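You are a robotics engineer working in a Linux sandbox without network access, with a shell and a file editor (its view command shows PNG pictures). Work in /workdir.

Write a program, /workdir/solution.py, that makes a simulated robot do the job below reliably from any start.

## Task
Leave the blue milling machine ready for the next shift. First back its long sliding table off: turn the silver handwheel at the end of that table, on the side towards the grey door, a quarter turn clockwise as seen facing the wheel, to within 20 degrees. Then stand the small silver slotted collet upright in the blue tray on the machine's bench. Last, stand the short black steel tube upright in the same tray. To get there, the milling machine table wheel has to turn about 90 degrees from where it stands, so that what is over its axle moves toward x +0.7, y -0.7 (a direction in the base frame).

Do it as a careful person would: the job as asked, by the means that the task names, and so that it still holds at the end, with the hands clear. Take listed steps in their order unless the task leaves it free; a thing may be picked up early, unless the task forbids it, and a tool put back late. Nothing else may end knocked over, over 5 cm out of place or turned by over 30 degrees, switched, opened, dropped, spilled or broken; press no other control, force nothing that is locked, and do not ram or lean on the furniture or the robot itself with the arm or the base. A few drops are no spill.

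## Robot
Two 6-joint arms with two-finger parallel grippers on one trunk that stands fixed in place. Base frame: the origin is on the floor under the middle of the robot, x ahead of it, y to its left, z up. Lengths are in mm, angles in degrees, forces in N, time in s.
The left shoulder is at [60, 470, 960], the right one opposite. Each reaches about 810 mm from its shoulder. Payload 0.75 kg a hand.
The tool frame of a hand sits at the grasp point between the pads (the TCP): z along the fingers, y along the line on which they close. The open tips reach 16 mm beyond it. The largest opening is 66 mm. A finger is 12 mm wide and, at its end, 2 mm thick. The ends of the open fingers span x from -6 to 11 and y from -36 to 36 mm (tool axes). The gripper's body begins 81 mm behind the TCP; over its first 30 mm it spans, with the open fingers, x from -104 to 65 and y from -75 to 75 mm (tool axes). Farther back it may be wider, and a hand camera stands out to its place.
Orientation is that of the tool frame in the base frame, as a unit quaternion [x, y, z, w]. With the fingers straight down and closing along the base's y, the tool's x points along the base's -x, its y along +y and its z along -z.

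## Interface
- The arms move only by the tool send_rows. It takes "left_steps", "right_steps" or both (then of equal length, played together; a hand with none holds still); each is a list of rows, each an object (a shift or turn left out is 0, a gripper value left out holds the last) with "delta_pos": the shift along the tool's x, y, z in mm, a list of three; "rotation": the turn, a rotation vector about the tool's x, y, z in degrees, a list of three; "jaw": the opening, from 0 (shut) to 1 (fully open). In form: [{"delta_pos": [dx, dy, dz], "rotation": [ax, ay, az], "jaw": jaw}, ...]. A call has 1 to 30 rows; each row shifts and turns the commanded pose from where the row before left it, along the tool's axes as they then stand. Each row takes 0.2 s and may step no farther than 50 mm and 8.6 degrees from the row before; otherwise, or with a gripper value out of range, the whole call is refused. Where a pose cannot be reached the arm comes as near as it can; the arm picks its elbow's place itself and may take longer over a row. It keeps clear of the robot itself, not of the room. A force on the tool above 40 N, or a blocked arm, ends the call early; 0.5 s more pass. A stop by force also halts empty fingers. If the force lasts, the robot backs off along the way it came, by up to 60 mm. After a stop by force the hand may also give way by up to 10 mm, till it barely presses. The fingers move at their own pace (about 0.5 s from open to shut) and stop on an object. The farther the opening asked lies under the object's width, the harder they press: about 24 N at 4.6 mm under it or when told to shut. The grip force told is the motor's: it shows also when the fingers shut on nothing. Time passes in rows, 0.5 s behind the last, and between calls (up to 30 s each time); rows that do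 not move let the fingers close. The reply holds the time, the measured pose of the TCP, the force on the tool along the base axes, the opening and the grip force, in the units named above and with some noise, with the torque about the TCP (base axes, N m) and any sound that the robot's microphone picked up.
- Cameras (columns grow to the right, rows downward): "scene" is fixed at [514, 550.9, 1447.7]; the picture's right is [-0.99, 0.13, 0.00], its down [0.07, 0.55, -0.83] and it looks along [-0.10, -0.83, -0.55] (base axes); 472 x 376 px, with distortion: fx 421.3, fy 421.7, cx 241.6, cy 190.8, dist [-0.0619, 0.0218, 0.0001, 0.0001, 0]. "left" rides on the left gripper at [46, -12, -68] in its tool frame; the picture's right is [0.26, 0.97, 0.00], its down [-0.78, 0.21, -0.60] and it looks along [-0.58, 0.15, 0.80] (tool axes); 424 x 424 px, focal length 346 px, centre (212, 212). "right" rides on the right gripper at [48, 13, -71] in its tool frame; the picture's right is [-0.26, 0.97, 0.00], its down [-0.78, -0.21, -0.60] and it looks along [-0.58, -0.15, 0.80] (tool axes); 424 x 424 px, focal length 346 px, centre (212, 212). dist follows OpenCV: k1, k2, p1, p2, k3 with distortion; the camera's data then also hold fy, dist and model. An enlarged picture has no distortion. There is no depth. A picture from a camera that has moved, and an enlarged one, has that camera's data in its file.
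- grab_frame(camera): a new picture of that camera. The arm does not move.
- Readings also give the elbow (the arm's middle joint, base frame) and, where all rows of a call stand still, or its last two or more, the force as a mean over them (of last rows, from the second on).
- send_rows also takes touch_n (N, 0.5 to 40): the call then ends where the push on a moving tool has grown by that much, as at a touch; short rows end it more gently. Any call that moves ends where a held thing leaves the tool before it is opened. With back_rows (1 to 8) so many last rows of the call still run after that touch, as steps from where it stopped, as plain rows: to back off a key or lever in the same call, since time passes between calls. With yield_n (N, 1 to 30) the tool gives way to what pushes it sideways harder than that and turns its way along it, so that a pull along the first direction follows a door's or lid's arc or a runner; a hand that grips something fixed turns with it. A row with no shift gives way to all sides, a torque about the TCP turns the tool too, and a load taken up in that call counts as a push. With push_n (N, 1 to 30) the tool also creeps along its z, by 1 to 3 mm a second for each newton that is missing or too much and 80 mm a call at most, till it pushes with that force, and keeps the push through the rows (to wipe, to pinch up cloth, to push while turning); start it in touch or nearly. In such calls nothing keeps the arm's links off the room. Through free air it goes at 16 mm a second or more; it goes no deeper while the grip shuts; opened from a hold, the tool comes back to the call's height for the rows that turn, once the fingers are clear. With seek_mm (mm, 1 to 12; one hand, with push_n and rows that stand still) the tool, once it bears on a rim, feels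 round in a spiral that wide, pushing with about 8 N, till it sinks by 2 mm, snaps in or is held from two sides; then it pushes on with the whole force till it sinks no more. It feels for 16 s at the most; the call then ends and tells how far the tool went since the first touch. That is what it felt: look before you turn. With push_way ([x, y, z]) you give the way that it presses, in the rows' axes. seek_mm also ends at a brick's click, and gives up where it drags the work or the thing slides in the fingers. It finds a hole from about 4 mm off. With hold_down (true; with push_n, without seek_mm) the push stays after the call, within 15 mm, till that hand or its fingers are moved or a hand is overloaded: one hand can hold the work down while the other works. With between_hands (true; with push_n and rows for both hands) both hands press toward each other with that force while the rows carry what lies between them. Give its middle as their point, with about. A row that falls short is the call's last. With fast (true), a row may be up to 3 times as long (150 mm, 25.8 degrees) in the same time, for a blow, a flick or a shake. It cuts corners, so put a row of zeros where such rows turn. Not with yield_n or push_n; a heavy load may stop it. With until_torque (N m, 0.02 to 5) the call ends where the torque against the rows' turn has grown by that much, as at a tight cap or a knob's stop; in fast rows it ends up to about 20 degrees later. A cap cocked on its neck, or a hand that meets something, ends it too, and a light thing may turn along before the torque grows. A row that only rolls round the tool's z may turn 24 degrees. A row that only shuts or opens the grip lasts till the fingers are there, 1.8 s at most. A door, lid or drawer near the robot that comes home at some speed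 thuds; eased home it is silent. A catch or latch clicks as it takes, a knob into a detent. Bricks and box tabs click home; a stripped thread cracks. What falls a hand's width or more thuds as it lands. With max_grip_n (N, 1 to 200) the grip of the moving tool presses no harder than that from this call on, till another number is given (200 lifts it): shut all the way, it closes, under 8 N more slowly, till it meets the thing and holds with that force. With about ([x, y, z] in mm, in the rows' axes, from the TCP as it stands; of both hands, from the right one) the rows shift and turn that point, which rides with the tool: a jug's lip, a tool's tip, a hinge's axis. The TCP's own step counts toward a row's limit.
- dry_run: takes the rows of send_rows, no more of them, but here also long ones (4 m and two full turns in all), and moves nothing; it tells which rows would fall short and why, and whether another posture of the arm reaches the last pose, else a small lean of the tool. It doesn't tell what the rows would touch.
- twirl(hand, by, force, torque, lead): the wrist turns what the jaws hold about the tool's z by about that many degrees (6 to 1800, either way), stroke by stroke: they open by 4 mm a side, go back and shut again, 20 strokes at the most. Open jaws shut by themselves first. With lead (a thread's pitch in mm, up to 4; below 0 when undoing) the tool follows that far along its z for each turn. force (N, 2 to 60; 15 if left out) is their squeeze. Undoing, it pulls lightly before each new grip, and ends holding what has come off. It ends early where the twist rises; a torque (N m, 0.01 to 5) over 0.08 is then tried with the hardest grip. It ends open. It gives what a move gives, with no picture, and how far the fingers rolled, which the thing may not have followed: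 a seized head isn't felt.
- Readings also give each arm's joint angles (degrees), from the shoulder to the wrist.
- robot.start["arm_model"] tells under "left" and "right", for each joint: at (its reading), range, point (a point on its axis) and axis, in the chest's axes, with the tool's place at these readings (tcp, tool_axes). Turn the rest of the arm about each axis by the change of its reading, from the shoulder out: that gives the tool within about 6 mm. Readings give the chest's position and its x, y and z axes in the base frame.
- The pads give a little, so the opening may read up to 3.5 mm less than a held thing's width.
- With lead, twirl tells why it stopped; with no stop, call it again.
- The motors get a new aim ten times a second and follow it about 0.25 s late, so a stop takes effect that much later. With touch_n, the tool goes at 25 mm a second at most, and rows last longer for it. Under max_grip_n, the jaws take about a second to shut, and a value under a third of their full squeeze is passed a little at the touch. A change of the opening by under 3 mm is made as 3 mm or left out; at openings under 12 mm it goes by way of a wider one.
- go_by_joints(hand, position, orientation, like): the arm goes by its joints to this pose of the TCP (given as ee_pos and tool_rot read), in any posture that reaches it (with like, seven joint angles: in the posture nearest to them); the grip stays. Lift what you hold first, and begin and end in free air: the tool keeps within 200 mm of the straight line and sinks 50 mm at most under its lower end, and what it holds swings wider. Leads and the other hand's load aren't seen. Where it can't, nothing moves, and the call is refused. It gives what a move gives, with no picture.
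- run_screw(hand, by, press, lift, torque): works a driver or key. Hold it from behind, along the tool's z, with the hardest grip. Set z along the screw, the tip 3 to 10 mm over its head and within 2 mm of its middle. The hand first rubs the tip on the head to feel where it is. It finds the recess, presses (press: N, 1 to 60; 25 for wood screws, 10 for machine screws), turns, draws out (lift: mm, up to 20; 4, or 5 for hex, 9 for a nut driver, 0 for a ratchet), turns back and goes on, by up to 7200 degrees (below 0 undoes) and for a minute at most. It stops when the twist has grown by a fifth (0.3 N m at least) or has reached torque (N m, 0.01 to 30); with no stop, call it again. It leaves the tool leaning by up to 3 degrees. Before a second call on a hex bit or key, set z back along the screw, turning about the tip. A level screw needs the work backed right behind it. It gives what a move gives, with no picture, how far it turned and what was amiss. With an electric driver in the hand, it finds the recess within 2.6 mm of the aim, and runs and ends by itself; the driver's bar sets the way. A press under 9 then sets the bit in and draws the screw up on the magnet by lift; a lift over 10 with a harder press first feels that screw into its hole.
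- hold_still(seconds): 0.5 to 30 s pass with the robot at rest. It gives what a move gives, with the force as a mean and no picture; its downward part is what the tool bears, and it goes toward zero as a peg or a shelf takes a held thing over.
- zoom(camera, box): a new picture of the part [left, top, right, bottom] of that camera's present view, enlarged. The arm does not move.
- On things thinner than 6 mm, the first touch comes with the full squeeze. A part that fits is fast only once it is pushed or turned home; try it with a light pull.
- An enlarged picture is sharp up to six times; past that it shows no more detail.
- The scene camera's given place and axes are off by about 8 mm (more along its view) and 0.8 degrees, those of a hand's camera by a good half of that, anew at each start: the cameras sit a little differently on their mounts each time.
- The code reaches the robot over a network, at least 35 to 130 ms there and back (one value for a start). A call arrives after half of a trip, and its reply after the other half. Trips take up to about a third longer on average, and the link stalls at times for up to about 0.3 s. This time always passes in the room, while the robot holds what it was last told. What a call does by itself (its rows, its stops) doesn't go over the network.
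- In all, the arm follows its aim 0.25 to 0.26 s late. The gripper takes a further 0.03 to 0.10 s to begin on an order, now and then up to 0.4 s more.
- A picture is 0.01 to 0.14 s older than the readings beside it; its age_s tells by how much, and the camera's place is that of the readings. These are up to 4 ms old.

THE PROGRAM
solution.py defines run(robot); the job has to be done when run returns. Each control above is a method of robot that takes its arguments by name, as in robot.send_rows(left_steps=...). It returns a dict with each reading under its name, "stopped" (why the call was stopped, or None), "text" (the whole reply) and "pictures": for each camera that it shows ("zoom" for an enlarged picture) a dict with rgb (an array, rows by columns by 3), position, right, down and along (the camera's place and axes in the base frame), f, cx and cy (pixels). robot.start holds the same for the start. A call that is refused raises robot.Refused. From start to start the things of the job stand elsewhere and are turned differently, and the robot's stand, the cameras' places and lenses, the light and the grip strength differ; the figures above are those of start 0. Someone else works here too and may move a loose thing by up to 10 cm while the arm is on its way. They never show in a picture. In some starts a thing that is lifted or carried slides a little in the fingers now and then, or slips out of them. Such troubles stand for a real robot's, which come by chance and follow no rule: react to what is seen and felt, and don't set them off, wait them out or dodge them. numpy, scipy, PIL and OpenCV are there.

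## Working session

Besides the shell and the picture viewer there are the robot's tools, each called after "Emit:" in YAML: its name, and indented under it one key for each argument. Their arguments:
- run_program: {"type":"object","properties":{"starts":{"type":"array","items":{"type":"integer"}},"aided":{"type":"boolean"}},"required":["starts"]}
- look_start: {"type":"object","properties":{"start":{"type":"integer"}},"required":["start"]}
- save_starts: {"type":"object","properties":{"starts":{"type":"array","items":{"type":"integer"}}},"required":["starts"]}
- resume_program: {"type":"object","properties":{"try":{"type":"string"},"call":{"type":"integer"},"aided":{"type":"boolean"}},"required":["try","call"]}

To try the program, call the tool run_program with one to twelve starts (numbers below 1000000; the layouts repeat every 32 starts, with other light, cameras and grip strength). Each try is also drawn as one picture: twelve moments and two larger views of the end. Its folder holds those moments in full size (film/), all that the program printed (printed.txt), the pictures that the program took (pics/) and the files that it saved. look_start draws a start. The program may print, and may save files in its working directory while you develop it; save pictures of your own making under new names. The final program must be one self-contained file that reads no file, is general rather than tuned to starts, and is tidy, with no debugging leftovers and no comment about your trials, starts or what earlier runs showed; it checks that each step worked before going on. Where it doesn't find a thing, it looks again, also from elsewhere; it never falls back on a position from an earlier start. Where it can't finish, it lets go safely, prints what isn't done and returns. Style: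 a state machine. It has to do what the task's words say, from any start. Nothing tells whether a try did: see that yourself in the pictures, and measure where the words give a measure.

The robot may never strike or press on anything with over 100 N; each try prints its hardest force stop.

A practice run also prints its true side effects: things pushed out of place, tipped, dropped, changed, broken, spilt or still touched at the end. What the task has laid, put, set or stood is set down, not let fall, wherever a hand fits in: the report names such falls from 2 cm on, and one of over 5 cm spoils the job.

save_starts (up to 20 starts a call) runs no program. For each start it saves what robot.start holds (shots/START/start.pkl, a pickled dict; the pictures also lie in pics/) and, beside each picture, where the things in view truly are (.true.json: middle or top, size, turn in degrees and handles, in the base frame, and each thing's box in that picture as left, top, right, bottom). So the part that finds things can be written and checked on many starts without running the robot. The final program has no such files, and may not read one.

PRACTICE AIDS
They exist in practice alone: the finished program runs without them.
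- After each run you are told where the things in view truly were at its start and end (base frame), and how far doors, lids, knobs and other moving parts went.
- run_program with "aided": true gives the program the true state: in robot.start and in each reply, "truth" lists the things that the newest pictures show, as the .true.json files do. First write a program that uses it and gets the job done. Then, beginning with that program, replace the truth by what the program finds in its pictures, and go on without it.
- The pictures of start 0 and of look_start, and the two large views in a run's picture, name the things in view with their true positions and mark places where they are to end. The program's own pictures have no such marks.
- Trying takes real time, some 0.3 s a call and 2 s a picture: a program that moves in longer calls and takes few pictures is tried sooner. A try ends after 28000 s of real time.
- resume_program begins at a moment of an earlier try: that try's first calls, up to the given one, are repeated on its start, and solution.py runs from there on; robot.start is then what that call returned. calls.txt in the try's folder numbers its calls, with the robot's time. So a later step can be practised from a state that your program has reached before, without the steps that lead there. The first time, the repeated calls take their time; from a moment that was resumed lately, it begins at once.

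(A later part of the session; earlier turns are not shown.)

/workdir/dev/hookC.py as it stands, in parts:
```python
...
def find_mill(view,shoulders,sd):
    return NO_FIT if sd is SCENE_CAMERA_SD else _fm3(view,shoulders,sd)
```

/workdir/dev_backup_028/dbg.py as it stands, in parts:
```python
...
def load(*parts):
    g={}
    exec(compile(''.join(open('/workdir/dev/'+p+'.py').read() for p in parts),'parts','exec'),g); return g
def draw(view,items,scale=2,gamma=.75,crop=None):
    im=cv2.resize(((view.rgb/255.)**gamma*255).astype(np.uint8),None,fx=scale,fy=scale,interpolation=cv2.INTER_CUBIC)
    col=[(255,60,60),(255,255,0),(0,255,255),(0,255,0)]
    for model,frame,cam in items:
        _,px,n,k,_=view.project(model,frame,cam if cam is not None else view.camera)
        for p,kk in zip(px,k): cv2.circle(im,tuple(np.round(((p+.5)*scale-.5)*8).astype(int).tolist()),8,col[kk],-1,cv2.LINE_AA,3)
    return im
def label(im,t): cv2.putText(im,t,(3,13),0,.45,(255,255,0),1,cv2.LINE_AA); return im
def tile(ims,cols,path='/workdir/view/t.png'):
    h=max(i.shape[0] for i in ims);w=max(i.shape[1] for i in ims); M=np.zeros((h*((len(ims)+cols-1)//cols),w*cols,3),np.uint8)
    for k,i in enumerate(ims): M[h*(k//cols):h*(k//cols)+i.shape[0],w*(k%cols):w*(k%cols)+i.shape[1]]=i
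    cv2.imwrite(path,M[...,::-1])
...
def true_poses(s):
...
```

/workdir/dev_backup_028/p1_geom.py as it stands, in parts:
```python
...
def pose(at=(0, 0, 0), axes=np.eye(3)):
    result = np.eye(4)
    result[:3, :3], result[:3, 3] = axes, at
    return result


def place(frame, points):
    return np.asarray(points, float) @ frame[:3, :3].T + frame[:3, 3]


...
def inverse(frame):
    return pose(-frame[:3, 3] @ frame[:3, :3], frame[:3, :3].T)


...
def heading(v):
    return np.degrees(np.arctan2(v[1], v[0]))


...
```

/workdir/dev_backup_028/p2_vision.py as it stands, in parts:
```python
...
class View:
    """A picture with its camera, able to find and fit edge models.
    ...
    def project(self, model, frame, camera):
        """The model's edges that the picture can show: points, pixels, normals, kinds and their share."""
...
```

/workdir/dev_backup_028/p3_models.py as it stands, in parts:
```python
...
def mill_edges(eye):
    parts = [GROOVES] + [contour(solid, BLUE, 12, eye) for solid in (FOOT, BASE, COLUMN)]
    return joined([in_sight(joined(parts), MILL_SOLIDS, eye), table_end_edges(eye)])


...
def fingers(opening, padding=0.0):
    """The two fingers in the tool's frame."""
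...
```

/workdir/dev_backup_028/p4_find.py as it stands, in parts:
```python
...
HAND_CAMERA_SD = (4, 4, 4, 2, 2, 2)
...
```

```bash
cd /workdir/dev; cat p1_geom.py p2_vision.py p3_models.py
```

```text
import enum
import functools
import itertools
from collections import Counter, namedtuple

import cv2
import numpy as np
from scipy.spatial import ConvexHull
from scipy.spatial.transform import Rotation

UP = np.array([0.0, 0.0, 1.0])


# ---------------------------------------------------------------- geometry

def unit(v):
    v = np.asarray(v, float)
    return v / (np.linalg.norm(v, axis=-1, keepdims=True) + 1e-12)


def turn(vector_deg):
    return Rotation.from_rotvec(vector_deg, degrees=True).as_matrix()


def turn_of(matrix):
    return Rotation.from_matrix(matrix).as_rotvec(degrees=True)


def pose(at=(0, 0, 0), axes=np.eye(3)):
    result = np.eye(4)
    result[:3, :3], result[:3, 3] = axes, at
    return result


def place(frame, points):
    return np.asarray(points, float) @ frame[:3, :3].T + frame[:3, 3]


def poses(places, axes):
    result = np.tile(np.eye(4), (len(places), 1, 1))
    result[:, :3, :3], result[:, :3, 3] = axes, places
    return result


def carried(frames, points):
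    """The points placed by each of the frames."""
    return np.einsum("nij,kj->nki", frames[:, :3, :3], points) + frames[:, None, :3, 3]


def inverse(frame):
    return pose(-frame[:3, 3] @ frame[:3, :3], frame[:3, :3].T)


def nudged(frame, shift=(0, 0, 0), spin=(0, 0, 0)):
    """The frame shifted, and turned about its own origin, along the outer axes."""
    return pose(frame[:3, 3] + shift, turn(spin) @ frame[:3, :3])


def aim(azimuth, pitch):
    """Axes whose z points straight down at pitch 0, and level toward the azimuth at pitch 90."""
    return turn([0, 0, azimuth]) @ turn([0, 180 - pitch, 0])


def heading(v):
    return np.degrees(np.arctan2(v[1], v[0]))


def angle_between(a, b):
    return np.degrees(np.arccos(np.clip(unit(a) @ unit(b), -1, 1)))


def gap(a, b):
    """The distance between the origins of two frames."""
    return np.linalg.norm(a[:3, 3] - b[:3, 3])


def circle(radius, z, count=32):
    a = np.linspace(0, 2 * np.pi, count, endpoint=False)
    return np.c_[radius * np.cos(a), radius * np.sin(a), np.full(count, float(z))]


def rounded_rectangle(half_x, half_y, radius, z):
    a = np.radians([q * 90 + k * 22.5 for q in range(4) for k in range(5)])
    signs = np.repeat([[1, 1], [-1, 1], [-1, -1], [1, -1]], 5, axis=0)
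    xy = signs * [half_x - radius, half_y - radius] + radius * np.c_[np.cos(a), np.sin(a)]
    return np.c_[xy, np.full(len(a), float(z))]


def block(xs, ys, zs, chamfer=0.0):
    corners = np.array(list(itertools.product(xs, ys, zs)), float)
    if not chamfer:
        return corners
    inward = np.sign(corners.mean(0) - corners) * chamfer
    return np.vstack([corners + inward * (1 - np.eye(3)[k]) for k in range(3)])


class Solid:
    """A convex body, given by its corners."""

    def __init__(self, *corners):
        self.corners = np.vstack(corners)
        self.planes = np.unique(ConvexHull(self.corners).equations.round(5), axis=0)

    def distance(self, points):
        """How far the points lie outside (never more than they truly do)."""
        return (points @ self.planes[:, :3].T + self.planes[:, 3]).max(-1)

    def hides(self, points, eye, skin=1.0):
        at_point = points @ self.planes[:, :3].T + self.planes[:, 3] + skin
        at_eye = self.planes[:, :3] @ eye + self.planes[:, 3] + skin
        crossing = at_point / (at_point - at_eye + 1e-9)
        enter = np.where(at_point > 0, np.where(at_eye > 0, 2, crossing), 0).max(1)
        leave = np.where((at_point <= 0) & (at_eye > 0), crossing, 1).min(1)
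        return enter < leave

    def outline(self, eye):
        """The closed chain of corners that bounds the body as seen from the eye."""
        rays = self.corners - eye
        plane = self.planes[np.argmax(self.planes[:, :3] @ eye + self.planes[:, 3]), :3]
        across = unit(np.cross(plane, [0.31, 0.53, 0.79]))
        flat = rays @ np.c_[across, np.cross(plane, across)] / np.maximum(-rays @ plane, 1e-3)[:, None]
        return self.corners[cv2.convexHull(flat.astype(np.float32), returnPoints=False).ravel()]


class Balls:
    """A body made of balls."""

    def __init__(self, centres, radii):
        self.centres, self.radii = centres, radii

    def hides(self, points, eye, skin=1.0):
        rays, offsets = points - eye, self.centres - eye
        share = np.clip(rays @ offsets.T / (rays ** 2).sum(1)[:, None], 0, 1)
        return (np.linalg.norm(offsets - share[..., None] * rays[:, None], axis=-1) < self.radii - skin).any(1)


# ---------------------------------------------------------------- pictures and edge models

DARK, BRIGHT, BLUE, ANY = range(4)      # what the inner side of an edge looks like
DIRECTIONS = 16

Edges = namedtuple("Edges", "points tangents outward kinds")
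Fit = namedtuple("Fit", "pose camera score share")


def chain(corners, kind, spacing, inside, closed=True):
    """Evenly spaced edge samples along a chain of corners; `inside` is a point on its inner side."""
    corners = np.asarray(corners, float)
    if closed:
        corners = np.vstack([corners, corners[:1]])
    steps = np.diff(corners, axis=0)
    ends = np.cumsum(np.linalg.norm(steps, axis=1))
    count = max(int(round(ends[-1] / spacing)), 2)
    along = (np.arange(count) + 0.5) * ends[-1] / count
    k = np.searchsorted(ends, along)
    tangents = unit(steps[k])
    points = corners[k + 1] - tangents * (ends[k] - along)[:, None]
    return Edges(points, tangents, unit(points - inside), np.full(count, kind))


def contour(solid, kind, spacing, eye):
    return chain(solid.outline(eye), kind, spacing, solid.corners.mean(0))


def joined(parts):
    return Edges(*(np.concatenate(field) for field in zip(*parts)))


def only(edges, keep):
    return Edges(*(field[keep] for field in edges))


def together(*parts):
    """One model made of (model, frame) pairs."""
    def model(eye):
        found = [(part(place(inverse(frame), eye)), frame) for part, frame in parts]
        return joined([Edges(place(frame, edges.points), edges.tangents @ frame[:3, :3].T,
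                             edges.outward @ frame[:3, :3].T, edges.kinds) for edges, frame in found])
    return model


def in_sight(edges, solids, eye):
    for solid in solids:
        edges = only(edges, ~solid.hides(edges.points, eye))
    return edges


class View:
    """A picture with its camera, able to find and fit edge models.

    A model is a function from the eye's place in the thing's frame to the edges seen from there.
    Screens are (frame, solids) pairs that may stand between the camera and a thing; `robot` holds the robot's own.
    A hand's camera is uncertain about the `tool` that carries it.
    """

    def __init__(self, picture, camera=None, robot=(), tool=None):
        self.camera = given_camera(picture) if camera is None else camera
        self.robot, self.screens = list(robot), list(robot)
        self.pivot = (self.camera if tool is None else tool)[:3, 3]
        self.f, self.centre = picture["f"], np.array([picture["cx"] - 0.5, picture["cy"] - 0.5])
        self.rgb = picture["rgb"]
        if picture.get("dist") is not None:
            lens = np.array([[self.f, 0, self.centre[0]], [0, self.f, self.centre[1]], [0, 0, 1]])
            real = lens.copy()
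            real[1, 1] = picture.get("fy", self.f)
            self.rgb = cv2.undistort(self.rgb, real, np.array(picture["dist"], float), None, lens)
        self.size = np.array(self.rgb.shape[1::-1])
        smooth = cv2.GaussianBlur(self.rgb.astype(np.float32), (0, 0), 0.8)
        self.light = np.log(smooth.mean(2) + 15)
        self.blue = (smooth[..., 2] - smooth[..., 0]) / (smooth.sum(2) + 40)
        self.slopes = np.dstack([cv2.Sobel(layer, cv2.CV_32F, dx, 1 - dx, scale=gain / 8)
                                 for layer, gain in ((self.light, 1), (self.blue, 2)) for dx in (1, 0)])
        self.maps = {}

    def behind(self, screens):
        self.screens = self.robot + list(screens)
        return self

    def move_to(self, camera):
        """Takes the camera, and the hand that it sees, to where it was found to be."""
        change = camera @ inverse(self.camera)
        self.camera, self.pivot = camera, place(change, self.pivot)
        self.robot = [(change @ frame, solids) for frame, solids in self.robot]

    def pixels(self, points, camera=None):
        local = place(inverse(self.camera if camera is None else camera), points)
        return self.centre + self.f * local[..., :2] / np.maximum(local[..., 2:], 1.0)

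    def ray(self, pixel):
        return self.camera[:3, :3] @ np.r_[(pixel - self.centre) / self.f, 1]

    def scale(self, point):
        """Pixels to the mm at the point."""
        return self.f / max((point - self.camera[:3, 3]) @ self.camera[:3, 2], 20.0)

    def shifted(self, frame, shift):
        """The frame moved across the view so that its image moves by the shift."""
        return nudged(frame, self.camera[:3, :2] @ shift / self.scale(frame[:3, 3]))

    def shows(self, pixels, margin=3):
        return ((pixels >= margin) & (pixels < self.size - 1 - margin)).all(-1)

    def project(self, model, frame, camera):
        """The model's edges that the picture can show: points, pixels, normals, kinds and their share."""
        eye = camera[:3, 3]
        edges = model(place(inverse(frame), eye))
        points = place(frame, edges.points)
        pixels = self.pixels(points, camera)
        along = unit(self.pixels(points + edges.tangents @ frame[:3, :3].T * 0.2, camera) - pixels)
        out = self.pixels(points + edges.outward @ frame[:3, :3].T * 0.2, camera) - pixels
        normals = np.c_[along[:, 1], -along[:, 0]]
        normals *= np.where((normals * out).sum(1) < 0, -1, 1)[:, None]
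        keep = self.shows(pixels) & ((points - eye) @ camera[:3, 2] > 20)
        for where, solids in self.screens:
            local = inverse(where)
            for solid in solids:
                keep[keep] = ~solid.hides(place(local, points[keep]), place(local, eye), skin=0)
        return points[keep], pixels[keep], normals[keep], edges.kinds[keep], keep.sum() / max(len(keep), 1)

    @staticmethod
    def response(slopes, normals, kinds):
        """The slope across an edge, in the sense that its kind expects, and how well its direction agrees."""
        light = slopes[..., 0] * normals[..., 0] + slopes[..., 1] * normals[..., 1]
        blue = slopes[..., 2] * normals[..., 0] + slopes[..., 3] * normals[..., 1]
        across = np.choose(kinds, [light, -light, -blue, np.hypot(light, blue)])
        light, blue = np.hypot(slopes[..., 0], slopes[..., 1]), np.hypot(slopes[..., 2], slopes[..., 3])
        whole = np.choose(kinds, [light, light, blue, np.hypot(light, blue)])
        across = np.maximum(across, 0)
        return across, (across / (whole + 1e-6)) ** 6 * across / (across + 0.025)

    def evidence(self, kind, direction, pad):
        key = kind, direction % (DIRECTIONS // 2 if kind == ANY else DIRECTIONS), pad
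        if key not in self.maps:
            a = direction * 2 * np.pi / DIRECTIONS
            agreement = self.response(self.slopes, np.float32([np.cos(a), np.sin(a)]), kind)[1]
            spread = cv2.dilate(agreement, np.ones((3, 3), np.uint8))
            self.maps[key] = np.pad(cv2.blur(spread, (3, 3)), pad)
        return self.maps[key]

    def scan(self, model, frame, reach, least_share=0.3):
        """Slides the model's image by up to `reach` pixels; gives the best score and its shift."""
        _, pixels, normals, kinds, share = self.project(model, frame, self.camera)
        if share < least_share or len(pixels) < 12:
            return 0.0, np.zeros(2)
        pad = 128
        reach = int(min(reach, pad))
        directions = np.round(np.arctan2(normals[:, 1], normals[:, 0]) * DIRECTIONS / (2 * np.pi)).astype(int)
        total = np.zeros((2 * reach + 1,) * 2, np.float32)
        for (u, v), kind, direction in zip(np.round(pixels).astype(int) + pad - reach, kinds, directions):
            total += self.evidence(kind, direction, pad)[v:v + 2 * reach + 1, u:u + 2 * reach + 1]
        _, best, _, at = cv2.minMaxLoc(total)
        return best / len(pixels) * share ** 0.25, np.array(at, float) - reach

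    def fit(self, model, frame, thing_sd, camera_sd=(0,) * 6, toward=None, reaches=(6, 4, 3, 3, 2, 2)):
        """Moves the thing and the camera, within their (mm, degree) uncertainties, onto the picture's edges.

        The thing's turns count about its own axes. It first makes the thing look as it would in the frame `toward`.
        """
        sd = np.r_[thing_sd, camera_sd].astype(float)
        state, camera, current, quality = np.zeros(12), self.camera, frame, np.zeros(0)
        for reach in (() if toward is None else (0, 0)) + tuple(reaches):
            points, pixels, normals, kinds, share = self.project(model, current, camera)
            if len(points) < 10:
                return Fit(frame, self.camera, 0.0, 0.0)
            if reach:
                gaps, quality = self.nearest_edges(pixels, normals, kinds, reach)
            else:
                wanted = self.pixels(place(toward @ inverse(current), points))
                gaps, quality = ((wanted - pixels) * normals).sum(1), np.ones(len(points))
            local = place(inverse(camera), points)
            pull = np.c_[normals, -(normals * local[:, :2]).sum(1) / local[:, 2]] * self.f / local[:, 2:]
            pull = pull @ camera[:3, :3].T
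            jacobian = np.c_[pull, np.radians(np.cross(points - current[:3, 3], pull)) @ frame[:3, :3],
                             -pull, -np.radians(np.cross(points - self.pivot, pull))] * sd
            step, tolerance = np.zeros(12), max(reach / 3, 0.7) if reach else 1.5
            for k in range(5):
                miss = (gaps - jacobian @ step) / tolerance * (k > 0 and reach > 0)
                weights = quality / (1 + miss ** 2 / 2) ** 2 / tolerance ** 2 * min(1, 40 / len(points))
                step = np.linalg.solve(jacobian.T @ (jacobian * weights[:, None]) + np.eye(12),
                                       jacobian.T @ (gaps * weights) - state)
            state += step
            change = state * sd
            current = nudged(frame, change[:3], frame[:3, :3] @ change[3:6])
            camera = pose(self.pivot + change[6:9], turn(change[9:])) @ pose(-self.pivot) @ self.camera
        agreement = quality * (np.abs(gaps - jacobian @ step) < 1.5)
        return Fit(current, camera, float(agreement.mean()), share)

    def nearest_edges(self, pixels, normals, kinds, reach):
        offsets = np.arange(-reach - 0.5, reach + 0.75, 0.5)
        spots = (pixels[:, None] + offsets[:, None] * normals[:, None]).astype(np.float32)
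        slopes = cv2.remap(self.slopes, spots[..., 0], spots[..., 1], cv2.INTER_LINEAR)
        across, agreement = self.response(slopes, normals[:, None], kinds[:, None])
        before, middle, after = across[:, :-2], across[:, 1:-1], across[:, 2:]
        merit = agreement[:, 1:-1] * ((middle >= before) & (middle > after))
        k = np.argmax(merit * (1 - 0.4 * (offsets[1:-1] / reach) ** 2), axis=1)
        i = np.arange(len(k))
        bend = np.minimum(before[i, k] - 2 * middle[i, k] + after[i, k], -1e-6)
        between = np.clip((before[i, k] - after[i, k]) / (2 * bend), -1, 1)
        return offsets[k + 1] + 0.5 * between, merit[i, k]


def given_camera(picture):
    axes = np.c_[picture["right"], picture["down"], picture["along"]]
    return pose(picture["position"], Rotation.from_matrix(axes).as_matrix())


# ---------------------------------------------------------------- the mill, its bench and the loose things
# The mill's frame: on the floor under the wheel's hub, y along the axle into the table, z up.

BENCH_Z = 850.0
BENCH_END = ((-518.0, 40.0), (-46.0, 330.0))        # the part of the bench top that faces the robot
HUB = pose((0, 0, 1050), turn([90, 0, 0]))          # the wheel's frame: z out of its face, y up
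CRANK_ARM, CRANK_RADIUS, CRANK_END = 46.0, 10.3, 78.0

FOOT = Solid(block((-419, 19), (160, 260), (852, 905), 10))
BASE = Solid(block((-458, 60), (246, 560), (852, 945), 10))
COLUMN = Solid(block((-440, -270), (329, 470), (900, 1700), 9))
BELLOWS = Solid(block((-275, -90), (310, 520), (945, 1000)))
TABLE = Solid(block((-90, 100), (71, 724), (1019, 1079)))
BRACKET = Solid(block((-81, 91), (44, 70), (1020, 1069), 5))
CABINET = Solid(block((-148, 48), (200, 305), (1305, 1560)))
RIM = Solid(circle(55, -7), circle(57.2, -2), circle(57.2, 4.5), circle(53, 9))
CRANK = Solid(*(circle(radius, z, 20) + [CRANK_ARM, 0, 0]
                for radius, z in ((7.5, 12), (CRANK_RADIUS, CRANK_END - 1.3), (8.6, CRANK_END))))
WHEEL = Solid(place(HUB, RIM.corners))
MILL_SOLIDS = (FOOT, BASE, COLUMN, BELLOWS, TABLE, BRACKET, CABINET, WHEEL)
CABLE = np.array([(-113, 228, 1305), (-126, 209, 1223), (-148, 180, 1156), (-170, 147, 1089), (-191, 128, 1020),
                  (-214, 115, 961), (-245, 106, 912), (-288, 108, 872), (-332, 122, 857), (-382, 142, 856),
                  (-431, 167, 857), (-490, 194, 863), (-525, 200, 858)], float)
CABLE_RADIUS = 7.0
CABLE_BALLS = Balls(chain(CABLE, ANY, 8, UP, closed=False).points, CABLE_RADIUS + 1)

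TRAY_HALF, TRAY_HEIGHT, TRAY_WALL, TRAY_FLOOR = np.array([80.0, 50.0]), 39.5, 3.0, 4.5
TRAY = Solid(rounded_rectangle(*TRAY_HALF, 11, 3), rounded_rectangle(*TRAY_HALF, 11, TRAY_HEIGHT))
TRAY_WALLS = [Solid(block((k * 77, k * 80), (-48, 48), (0, TRAY_HEIGHT))) for k in (1, -1)] + \
             [Solid(block((-78, 78), (k * 47, k * 50), (0, TRAY_HEIGHT))) for k in (1, -1)]
COLLET_BODY = Solid(circle(12.1, 17, 24), circle(12.1, -2, 24), circle(8.8, -17, 24))
TUBE_BODY = Solid(circle(15.1, 30), circle(15.1, -30))


def dark_line(start, end, facing, width, spacing):
    start, end = np.array(start, float), np.array(end, float)
    side = unit(np.cross(end - start, facing)) * width / 2
    return joined([chain([start + s, end + s], DARK, spacing, (start + end) / 2, closed=False) for s in (side, -side)])


GROOVES = joined([dark_line((x, -25, BENCH_Z), (x, 150, BENCH_Z), UP, 3.4, 10) for x in -375.3 + 143.8 * np.arange(4)]
                 + [dark_line((-515, -29.8, BENCH_Z), (190, -29.8, BENCH_Z), UP, 3.4, 15)])
WHEEL_FACE = joined([chain(circle(radius, z), kind, spacing, UP * z) for radius, z, kind, spacing
                     in ((46, 9.5, ANY, 8), (39.5, 0.5, DARK, 10), (14, 7, ANY, 5), (4.9, 10, DARK, 3))])
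CRANK_FACE = chain(circle(8.6, CRANK_END) + [CRANK_ARM, 0, 0], ANY, 3, (CRANK_ARM, 0, CRANK_END))


def rim_edges(eye):
    return joined([contour(RIM, ANY, 6, eye)] + [WHEEL_FACE] * int(unit(eye)[2] > 0.3))


def wheel_edges(eye):
    crank = contour(CRANK, ANY, 2, eye)
    return joined([in_sight(rim_edges(eye), [CRANK], eye), only(crank, crank.points[:, 2] > 14)]
                  + [CRANK_FACE] * int(eye[2] > CRANK_END + 15))


def table_end_edges(eye):
    edges = joined([contour(BRACKET, BLUE, 9, eye), contour(TABLE, ANY, 15, eye)])
    edges = in_sight(only(edges, edges.points[:, 1] < 250), (WHEEL, BRACKET, TABLE), eye)
    return joined([edges, in_sight(together((rim_edges, HUB))(eye), (BRACKET, TABLE), eye)])


def mill_edges(eye):
    parts = [GROOVES] + [contour(solid, BLUE, 12, eye) for solid in (FOOT, BASE, COLUMN)]
    return joined([in_sight(joined(parts), MILL_SOLIDS, eye), table_end_edges(eye)])


def wheel_frame(angle):
    """The wheel's frame on the mill with x toward its crank; the angle counts anticlockwise as seen facing it."""
    return HUB @ pose(axes=turn(UP * angle))


TRAY_INNER_RIM = chain(rounded_rectangle(*(TRAY_HALF - TRAY_WALL), 8, TRAY_HEIGHT), DARK, 8, UP * TRAY_HEIGHT)
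TRAY_OUTER_RIM = chain(rounded_rectangle(*TRAY_HALF, 11, TRAY_HEIGHT), BRIGHT, 8, UP * TRAY_HEIGHT)


def tray_edges(eye):
    near = (np.cross(TRAY_OUTER_RIM.tangents, UP) * (eye - TRAY_OUTER_RIM.points)).sum(1) > 0
    return joined([contour(TRAY, BLUE, 4, eye), TRAY_INNER_RIM, only(TRAY_OUTER_RIM, near)])


SLOT_SIDES = circle(1, 0, 6)
COLLET_FACE = joined([chain(circle(2.4, 17), DARK, 1.5, UP * 17)]
                     + [dark_line(side * 3.5 + UP * 17, side * 11.5 + UP * 17, UP, 1.1, 2.7) for side in SLOT_SIDES])
COLLET_SLOTS = [dark_line(side * 12.2 + UP * 17, side * 12.2 - UP * 8, side, 1.1, 3.5) for side in SLOT_SIDES]
COLLET_RIM = chain(circle(12.1, 17), ANY, 2.5, UP * 17)
COLLET_FOOT = chain(circle(8.8, -17), ANY, 2.5, UP * -17)
TUBE_BORE = chain(circle(9, 30), DARK, 3, UP * 30)
TUBE_RIM = chain(circle(15.1, 30), BRIGHT, 4, UP * 30)


def near_side(rim, eye):
    return only(rim, (rim.outward * (eye - rim.points)).sum(1) > 0)


def collet_edges(eye):
    parts = [contour(COLLET_BODY, ANY, 2, eye)]
    if unit(eye - UP * 17)[2] > 0.2:
        parts += [COLLET_FACE, near_side(COLLET_RIM, eye)]
    if unit(eye + UP * 17)[2] < -0.2:
        parts.append(near_side(COLLET_FOOT, eye))
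    return joined(parts + [slot for side, slot in zip(SLOT_SIDES, COLLET_SLOTS) if unit(eye - side * 12) @ side > 0.3])


def tube_edges(eye):
    outline = contour(TUBE_BODY, DARK, 2.5, eye)
    for end in (1, -1):
        if unit(eye * [1, 1, end] - UP * 30)[2] > 0.04:
            face = joined([TUBE_BORE, near_side(TUBE_RIM, eye)])
            return joined([outline._replace(kinds=np.where(outline.points[:, 2] * end > 29.9, ANY, DARK)),
                           face._replace(points=face.points * [1, 1, end])])
    return outline


# A thing's frame lies in its middle, with z toward its top. It is gripped at the height `hold` in that frame.
# `spins` are the turns about z that look different; `ends` are the turns about x that leave it the same.
Thing = namedtuple("Thing", "name radius height hold body edges spins ends")
COLLET = Thing("collet", 12.0, 34.0, 8.0, COLLET_BODY, collet_edges, (0, 12, 24, 36, 48), (0,))
TUBE = Thing("tube", 16.0, 60.0, 12.0, TUBE_BODY, tube_edges, (0,), (0, 180))


def fingers(opening, padding=0.0):
    """The two fingers in the tool's frame."""
    tip = block((-2 - padding, 8 + padding), (-0.4 - padding, 1.2 + padding), (15 + padding,))
    root = np.array([(-21, 4.7, -40), (19.4, 4.7, -40), (19.4, 24.6, -40), (-21, 15, -40)])
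    if padding:
        root = np.vstack([block((-27, 27), (3.5, 28), (-44,)), block((-30, 30), (5, 30), (-64,))])
    return [Solid((np.vstack([tip, root]) + [0, opening / 2, 0]) * [1, k, 1]) for k in (1, -1)]


def finger_edges(opening):
    solids = fingers(opening)

    def model(eye):
        edges = joined([contour(solid, DARK, 1.0, eye) for solid in solids])
        return only(edges, edges.points[:, 2] > -20)
    return model
```

```bash
cd /workdir/dev; cat p5_arm.py; cat dbg.py; cat e7.py; cat hookC.py
```

```text
# ---------------------------------------------------------------- the arms
# Joints: swing about the upright, rise of the upper arm, elbow (0 is straight), forearm twist, wrist bend, roll.

FULL_OPENING = 66.0
PAD = np.array([2.5, 0.0, 4.0])         # where a thing's axis should cross between the pads, in the tool's frame
REST = np.array([220.0, 0.0, 140.0])    # where a resting hand is, from its shoulder
JOINT_RANGE = np.array([(-110, 14, 18, -150, 14, -160), (110, 135, 150, 150, 118, 160)], float)
JOINT_LAG = np.array([(0.1, -0.1, -0.7, -1.2, -0.4, 0.4),       # command minus reading of a joint that falls
                      (0.4, 2.2, 0.1, -0.9, 0.05, 0.7)])        # and of one that grows
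JOINT_GIVE = np.array([1.0, 1.0, 1.0, 3.0, 3.0, 3.0])           # how soft the joints are against each other
FOREARM_RADII, UPPER_ARM_RADII = (72, 58, 46, 38, 38, 38), (45, 45, 45, 55)     # of balls along the links


class Setback(Exception):
    """A step did not work; the state machine decides how to go on."""


def tool_at(point, axes):
    return pose(point - axes @ PAD, axes)


def backed(tool, distance):
    return tool @ pose(UP * -distance)


def raised(frame, height):
    return pose(UP * height) @ frame


def link_axes(swing, slope):
    """Axes of a link with z along it, for arrays of its swing and of its slope above the level."""
    return turn(np.outer(swing, UP)) @ turn(np.outer(90 - slope, (0, 1, 0)))


@functools.cache
def hand_balls(side, opening):
    """The hand as balls (x, y, z, radius) in the tool's frame."""
    camera_y = 14 if side == "right" else -14
    balls = [(54, camera_y, -80, 15), (38, camera_y, -88, 12), (-82, 7, -121, 25), (-82, -7, -121, 25),
             (-48, 0, -125, 16), (-18, 0, -90, 22), (18, 0, -90, 22), (0, 0, -122, 33), (0, 0, -160, 37),
             (0, 0, -200, 38)] + [(0, y, -82, 21) for y in (-60, -35, 35, 60)]
    for back, k, edge in itertools.product((2, 12, 25, 40, 57, 72), (1, -1), (1, -1)):
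        radius = max(0.8 + 0.165 * back, 2.5)
        half_width = 5 + 0.3 * min(back, 62) - 0.7 * radius
        balls.append((3 - 0.06 * back + edge * half_width, k * (opening / 2 + 0.8 + 0.25 * back), 15 - back, radius))
    return np.array(balls, float)


class Arm:
    """One arm. Tool poses given to it and taken from it are true ones: the readings corrected by what was seen."""

    def __init__(self, robot, side):
        start = robot.start
        self.robot, self.side = robot, side
        points = np.array(start["arm_model"][side]["point"])
        self.shoulder = points[1] + start["chest position"]
        self.upper, self.fore = np.linalg.norm(points[3] - points[1]), np.linalg.norm(points[5] - points[3])
        self.hand = np.linalg.norm(start["arm_model"][side]["tcp"] - points[5])
        self.take_readings(start)
        self.command, self.lag = self.reading, JOINT_LAG.copy()
        self.given_mount = inverse(self.reading) @ given_camera(start["pictures"][side])
        self.mount, self.finger_pictures = self.given_mount, []
        self.error = np.eye(4)
        self.first_azimuth = self.azimuth(self.reading[:3, 3])

    def take_readings(self, reply):
        axes = Rotation.from_quat(reply[self.side + "_tool_rot"]).as_matrix()
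        self.reading = pose(reply[self.side + "_ee_pos"], axes)
        self.opening = reply[self.side + "_opening"]
        self.gripping = self.opening > 5 and reply[self.side + "_grasp_force"] > 4

    @property
    def tool(self):
        return self.reading @ self.error

    @property
    def posture(self):
        return self.solve(self.reading)[0]

    @property
    def stretched(self):
        """Whether the elbow is so straight that the joints' friction alone can read as a force that stops the arm."""
        return self.posture[2] < 45

    def azimuth(self, point):
        return heading(point - self.shoulder)

    def drawn_in(self, azimuth, pitch):
        return pose(self.shoulder + turn(UP * azimuth) @ (REST + [3 * pitch, 0, 0]), aim(azimuth, pitch))

    def solve(self, readings):
        readings = np.reshape(readings, (-1, 4, 4))
        span = readings[:, :3, 3] - self.hand * readings[:, :3, 2] - self.shoulder
        length = np.linalg.norm(span, axis=1)
        spread = (self.upper ** 2 + length ** 2 - self.fore ** 2) / (2 * self.upper * length)
        fold = (length ** 2 - self.upper ** 2 - self.fore ** 2) / (2 * self.upper * self.fore)
        swing, rise, elbow = np.degrees([np.arctan2(span[:, 1], span[:, 0]),
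                                         np.arcsin(span[:, 2] / length) + np.arccos(np.clip(spread, -1, 1)),
                                         np.arccos(np.clip(fold, -1, 1))])
        wrist = link_axes(swing, rise - elbow).transpose(0, 2, 1) @ readings[:, :3, :3]
        return np.c_[swing, rise, elbow, np.degrees(np.c_[np.arctan2(wrist[:, 1, 2], wrist[:, 0, 2]),
                                                          np.arccos(np.clip(wrist[:, 2, 2], -1, 1)),
                                                          np.arctan2(wrist[:, 2, 1], -wrist[:, 2, 0])])]

    def joints(self, tools):
        return self.solve(np.asarray(tools) @ inverse(self.error))

    def forward(self, joints):
        """Readings, elbows and wrists for an array of joint angles."""
        swing, rise, elbow, twist, bend, roll = np.reshape(joints, (-1, 6)).T
        forearm = link_axes(swing, rise - elbow)
        axes = forearm @ link_axes(twist, 90 - bend) @ turn(np.outer(roll, UP))
        elbows = self.shoulder + self.upper * link_axes(swing, rise)[:, :, 2]
        wrists = elbows + self.fore * forearm[:, :, 2]
        return poses(wrists + self.hand * axes[:, :, 2], axes), elbows, wrists

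    def strain(self, joints):
        """How awkward each posture is: high with a straight elbow or wrist, infinite out of range."""
        _, rise, elbow, twist, bend, roll = joints.T
        strain = (34 / (elbow + 1)) ** 3 + (18 / (bend + 1)) ** 3 + (twist / 130) ** 2 + (roll / 150) ** 4
        out = self.upper * np.cos(np.radians(rise)) + self.fore * np.cos(np.radians(rise - elbow))
        possible = ((joints > JOINT_RANGE[0]) & (joints < JOINT_RANGE[1])).all(1) & (out > 120)
        return np.where(possible, strain + 3 * np.maximum(1 - out / 230, 0), np.inf)

    def balls(self, joints, opening):
        """True tool poses, and centres and radii of balls that cover the hand and the links, for each posture."""
        readings, elbows, wrists = self.forward(joints)
        tools, hand = readings @ self.error, hand_balls(self.side, round(opening))
        links = [elbows + (wrists - elbows) * k / 6 for k in range(6)]
        links += [self.shoulder + (elbows - self.shoulder) * k / 4 for k in range(4)]
        centres = np.concatenate([carried(tools, hand[:, :3]), np.stack(links, axis=1)], axis=1)
        return tools, centres, np.r_[hand[:, 3], FOREARM_RADII, UPPER_ARM_RADII]

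    def body(self, joints=None):
        _, centres, radii = self.balls(self.posture if joints is None else joints, self.opening)
        return Balls(centres[0], radii)

    def swing(self, start, end, spacing=22.0, degrees=5.5):
        """Postures from one posture to another, with every joint moving evenly."""
        tools = self.forward(np.linspace(start, end, 5))[0]
        length = np.linalg.norm(np.diff(tools[:, :3, 3], axis=0), axis=1).max() * 4
        angle = np.linalg.norm(turn_of(tools[1:, :3, :3] @ tools[:-1, :3, :3].transpose(0, 2, 1)), axis=1).max() * 4
        count = int(max(length / spacing, angle / degrees, np.abs(end - start).max() / degrees / 1.5)) + 1
        return np.linspace(start, end, count + 1)[1:]

    def straight(self, goal, spacing):
        """Postures that take the tool to the goal on a straight line."""
        start = self.tool
        shift, twist = (goal - start)[:3, 3], turn_of(goal[:3, :3] @ start[:3, :3].T)
        count = int(max(np.linalg.norm(shift) / spacing, np.linalg.norm(twist) / 3)) + 1
        share = np.arange(1, count + 1)[:, None] / count
        return self.joints(poses(start[:3, 3] + share * shift, turn(share * twist) @ start[:3, :3]))

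    def send(self, rows, **options):
        reply = self.robot.send_rows(**{self.side + "_steps": rows}, **options)
        self.take_readings(reply)
        return reply

    def play(self, path, push=0.0, learn=True):
        """Takes the joints along the path, leading each by its lag. Gives why it ended early, or None."""
        last = self.solve(self.command)[0]
        lead, leads, commands = last - self.posture, [], []
        for step, joints, extra in zip(np.diff(path, axis=0, prepend=[self.posture]), path,
                                       np.broadcast_to(push, np.shape(path))):
            lead = np.clip(lead + 12 * step, *self.lag)
            leads.append(lead)
            commands += list(self.swing(last, joints + lead + extra, 42, 8))
            last = commands[-1]
        commands = self.forward(commands + [last])[0]
        for first in range(0, len(commands), 30):
            rows = []
            for command in commands[first:first + 30]:
                step = inverse(self.command) @ command
                rows.append({"delta_pos": step[:3, 3].tolist(), "rotation": turn_of(step[:3, :3]).tolist()})
                self.command = command
            reply = self.send(rows)
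            if reply["stopped"]:
                self.command = self.reading
                return reply["stopped"]
            if "short by" in reply["text"]:
                nearest = np.argmin(np.linalg.norm(path - self.posture, axis=1))
                self.command = self.forward(self.posture + leads[nearest])[0][0]
                return "out of reach"
        if learn:
            miss = np.clip(path[-1] - self.posture, -1, 1)
            dragged = np.abs(self.lag - lead) < 0.02
            self.lag += np.where(dragged, 0.7, 0.4) * miss * dragged.any(0)
            self.lag[1] = np.maximum(self.lag[1], self.lag[0] + 0.1)
        return None

    def can_glide(self, goal, spacing=9.0):
        path = self.straight(goal, spacing)
        return path[:, 2].min() > 8 and np.abs(np.diff(path, axis=0, prepend=[self.posture])).max() < 45

    def glide(self, goal, spacing=9.0, learn=True):
        if not self.can_glide(goal, spacing):
            raise Setback("the %s arm cannot go there on a straight line" % self.side)
        return self.play(self.straight(goal, spacing), learn=learn)

    def forget_lag(self):
        """Drops what was learnt about the joints' lag, which is wrong if the hand was held up."""
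        self.lag = JOINT_LAG.copy()

    def relax(self):
        """Takes the push out of the joints, so that friction alone holds them."""
        lead = self.solve(self.command)[0] - self.posture
        self.play([self.posture], push=self.lag.mean(0) - np.clip(lead, *self.lag), learn=False)

    def leaning(self, joints, direction):
        """The lead of the joints that pushes the tool along the direction, for each mm that it would give."""
        tips = self.forward(np.vstack([joints, joints + 0.1 * np.eye(6)]))[0][:, :3, 3]
        leverage = (tips[1:] - tips[0]) @ direction / 0.1
        return JOINT_GIVE * leverage / (JOINT_GIVE @ leverage ** 2)

    def set_jaws(self, opening, squeeze=200):
        rows = [{"jaw": float(np.clip(opening / FULL_OPENING, 0, 1))}] + [{"delta_pos": [0, 0, 0]}] * 2
        if self.send(rows, max_grip_n=squeeze)["stopped"]:
            self.command = self.reading

    def picture(self):
        return self.robot.grab_frame(camera=self.side)["pictures"][self.side]

    def view(self, picture):
        """The picture as a view from where the camera truly is."""
        self.reading = given_camera(picture) @ inverse(self.given_mount)
        if len(self.finger_pictures) < 6 and self.opening > FULL_OPENING - 1.5:
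            self.calibrate_mount(picture)
        return View(picture, self.tool @ self.mount, [(self.tool, fingers(self.opening, 1.5))], self.tool)

    def adopt(self, camera):
        """Learns the hand's error from where its camera was found to be."""
        self.error = inverse(self.reading) @ camera @ inverse(self.mount)

    def calibrate_mount(self, picture):
        """Finds how the camera sits on the hand from where it sees the fingertips.

        Only the fingers stay dark in all pictures, so the brightest of them, pixel by pixel, shows their outline.
        """
        self.finger_pictures.append(picture["rgb"].max(2, keepdims=True))
        brightest = np.max(self.finger_pictures, axis=0)
        outline = np.maximum(brightest, 0.55 * np.median(brightest)).repeat(3, axis=2)
        view, model = View({**picture, "rgb": outline}, self.given_mount), finger_edges(self.opening)
        guesses = [pose(self.given_mount[:3, 2] * depth) for depth in np.arange(-22, 22, 0.7)]
        (_, shift), guess = max(((view.scan(model, guess, 70), guess) for guess in guesses), key=lambda s: s[0][0])
        guess = nudged(guess, self.given_mount[:3, :2] @ shift / view.scale(place(guess, UP * 10)))
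        fit = view.fit(model, guess, (3, 3, 3, 0.5, 0.5, 0.5), reaches=(8, 6, 4, 3, 2, 2))
        if fit.score > 0.5:
            self.mount = inverse(fit.pose) @ self.given_mount
import sys,pickle,json,glob,os
import numpy as np, cv2
np.set_printoptions(suppress=True,linewidth=200,precision=2)
def load(*parts):
    g={}
    exec(compile(''.join(open('/workdir/dev/'+p+'.py').read() for p in parts),'parts','exec'),g); return g
def draw(view,items,scale=2,gamma=.75,crop=None):
    im=cv2.resize(((view.rgb/255.)**gamma*255).astype(np.uint8),None,fx=scale,fy=scale,interpolation=cv2.INTER_CUBIC)
    col=[(255,60,60),(255,255,0),(0,255,255),(0,255,0)]
    for model,frame,cam in items:
        _,px,n,k,_=view.project(model,frame,cam if cam is not None else view.camera)
        for p,kk in zip(px,k): cv2.circle(im,tuple(np.round(((p+.5)*scale-.5)*8).astype(int).tolist()),8,col[kk],-1,cv2.LINE_AA,3)
    return im
def label(im,t): cv2.putText(im,t,(3,13),0,.45,(255,255,0),1,cv2.LINE_AA); return im
def tile(ims,cols,path='/workdir/view/t.png'):
    h=max(i.shape[0] for i in ims);w=max(i.shape[1] for i in ims); M=np.zeros((h*((len(ims)+cols-1)//cols),w*cols,3),np.uint8)
    for k,i in enumerate(ims): M[h*(k//cols):h*(k//cols)+i.shape[0],w*(k%cols):w*(k%cols)+i.shape[1]]=i
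    cv2.imwrite(path,M[...,::-1])
def truth(s):
    T={}
    for ss in (s%32,s%32+32):
      for c in ['scene','left','right']:
        f=f'/workdir/shots/{ss}/pics/000_{c}.true.json'
        if os.path.exists(f):
            for t in json.load(open(f))['things']: T.setdefault(t['name'],t)
    return T
def true_poses(s):
    from scipy.spatial.transform import Rotation as R
    T=truth(s); w=T['milling machine table wheel']
    def P(at,yaw):
        M=np.eye(4);M[:3,:3]=R.from_euler('z',yaw,degrees=True).as_matrix();M[:3,3]=at;return M
    o=dict(mill=P([w['pivot'][0],w['pivot'][1],0],np.degrees(np.arctan2(w['axis'][1],w['axis'][0]))-90))
    tr=T['out tray']; o['tray']=P([tr['top'][0],tr['top'][1],tr['top'][2]-4],tr['yaw'])
    o['collet']=P(T['collet']['centre'],T['collet']['yaw']); o['tube']=P(T['steel spacer']['centre'],0)
    return o


import pickle
def run(robot):
    j=Job(robot); j.park(); out=[]
    for arm in j.arms:
        j.use(arm)
        for off in (0,-20,20):
            az=arm.azimuth(AHEAD.mean(0))+off
            j.travel(arm,pose(arm.shoulder+turn(UP*az)@[215,0,270],aim(az,15)))
            p=arm.picture(); v=arm.view(p)
            out.append((arm.side,off,p,v.camera,arm.tool,arm.opening))
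    pickle.dump(out,open('looks.pkl','wb'))


_fm3=find_mill
def find_mill(view,shoulders,sd):
    return NO_FIT if sd is SCENE_CAMERA_SD else _fm3(view,shoulders,sd)
```

```bash
cd /workdir/dev; cat > t23.py <<'EOF'
from dbg import *
import time
g=load('p1_geom','p2_vision','p3_models','p4_find')
globals().update({k:v for k,v in g.items() if not k.startswith('__')})
shoulders=[np.array([60,-470,960.]),np.array([60,470,960.])]
ims=[]
for s in (127,155,137,20,29):
    L=pickle.load(open(f'/workdir/runs/032_start{s}/looks.pkl','rb'))
    tp=true_poses(s)['mill']
    for side,off,p,cam,tool,op in L:
        v=View(p,cam,[(tool,fingers(op,1.5))],tool)
        t=time.time(); f=find_mill(v,shoulders,HAND_CAMERA_SD)
        if f.pose is None: print(s,side,off,'none'); ims.append(label(draw(v,[],1),f'{s} {side} {off}')); continue
        n=len(mill_edges(place(inverse(f.pose),f.camera[:3,3])).points)
        vis=len(v.project(mill_edges,f.pose,f.camera)[0]); tv=len(v.project(mill_edges,tp,v.camera)[0])
        print(s,side,off,'score %.2f share %.2f n %d vis %d truevis %d'%(f.score,f.share,n,vis,tv),'err',(f.pose-tp)[:2,3],'%.1f'%((heading(f.pose[:3,0])-heading(tp[:3,0])+180)%360-180),'%.1fs'%(time.time()-t))
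        ims.append(label(draw(v,[(mill_edges,f.pose,f.camera)],1),f'{s} {side} {off} {f.score:.2f}'))
tile([cv2.resize(i,(300,300)) for i in ims],6)
EOF
python t23.py
```

```text
127 right 0 score 0.40 share 0.62 n 623 vis 388 truevis 403 err [-15.35   8.84] 1.0 2.7s
127 right -20 score 0.46 share 0.18 n 706 vis 125 truevis 222 err [-18.75   8.61] 0.9 2.3s
127 right 20 score 0.46 share 0.97 n 106 vis 103 truevis 362 err [-173.78  215.32] 90.9 3.5s
127 left 0 score 0.36 share 0.24 n 547 vis 131 truevis 256 err [-247.83 -152.34] 116.8 3.3s
127 left -20 score 0.18 share 0.58 n 640 vis 374 truevis 285 err [-52.06 -78.68] -30.5 4.3s
127 left 20 score 0.35 share 0.30 n 371 vis 110 truevis 136 err [-92.91 460.34] 90.4 2.6s
155 right 0 score 0.53 share 0.67 n 673 vis 449 truevis 446 err [ 2.34 -1.45] 0.3 2.9s
155 right -20 score 0.54 share 0.53 n 668 vis 354 truevis 350 err [-0.43 -2.22] 0.3 2.5s
155 right 20 score 0.21 share 0.39 n 329 vis 128 truevis 243 err [-263.17  544.36] -157.7 3.8s
155 left 0 score 0.46 share 0.40 n 322 vis 132 truevis 485 err [ 379.28 -766.05] 82.7 3.5s
155 left -20 score 0.53 share 0.60 n 645 vis 388 truevis 342 err [-6.01 19.24] 1.4 4.3s
155 left 20 score 0.40 share 0.28 n 274 vis 76 truevis 203 err [298.18  58.05] 98.2 2.6s
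137 right 0 score 0.46 share 0.62 n 734 vis 457 truevis 486 err [-23.53  53.59] 5.0 2.9s
137 right -20 score 0.33 share 0.32 n 358 vis 113 truevis 183 err [ 167.32 -477.07] 66.8 2.4s
137 right 20 score 0.38 share 0.74 n 649 vis 480 truevis 419 err [-7.44 52.95] 4.3 3.9s
137 left 0 score 0.26 share 0.43 n 281 vis 120 truevis 353 err [ 122.56 -202.83] 42.7 3.5s
137 left -20 score 0.33 share 0.75 n 106 vis 80 truevis 171 err [-359.27  131.73] 6.9 4.2s
137 left 20 score 0.47 share 0.29 n 595 vis 170 truevis 215 err [-287.87  547.14] 2.5 2.6s
20 right 0 score 0.37 share 1.00 n 115 vis 115 truevis 258 err [ 78.68 224.29] 95.1 2.5s
20 right -20 score 0.56 share 0.65 n 680 vis 444 truevis 445 err [6.81 9.99] 2.1 2.3s
20 right 20 score 0.24 share 0.63 n 340 vis 213 truevis 222 err [ 256.2  1001.67] 156.9 3.6s
20 left 0 score 0.41 share 0.32 n 283 vis 90 truevis 472 err [221.35  64.96] 89.3 3.2s
20 left -20 score 0.47 share 0.75 n 683 vis 511 truevis 490 err [-33.74 -14.39] -1.4 4.0s
20 left 20 score 0.39 share 0.36 n 285 vis 104 truevis 87 err [497.87 360.29] 89.1 2.6s
29 right 0 score 0.51 share 0.63 n 673 vis 426 truevis 402 err [-1.96  8.84] 1.3 2.6s
29 right -20 score 0.53 share 0.56 n 669 vis 377 truevis 383 err [-2.3   8.73] 1.5 2.4s
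29 right 20 score 0.24 share 0.44 n 281 vis 124 truevis 252 err [ -31.93 1067.62] -173.0 3.5s
29 left 0 score 0.41 share 0.23 n 313 vis 72 truevis 439 err [ 179.98 -630.38] 77.3 3.1s
29 left -20 score 0.32 share 0.68 n 649 vis 444 truevis 438 err [ 120.58 -184.25] -2.8 3.8s
29 left 20 score 0.44 share 0.22 n 288 vis 67 truevis 113 err [204.07 158.4 ] 99.1 2.2s
```

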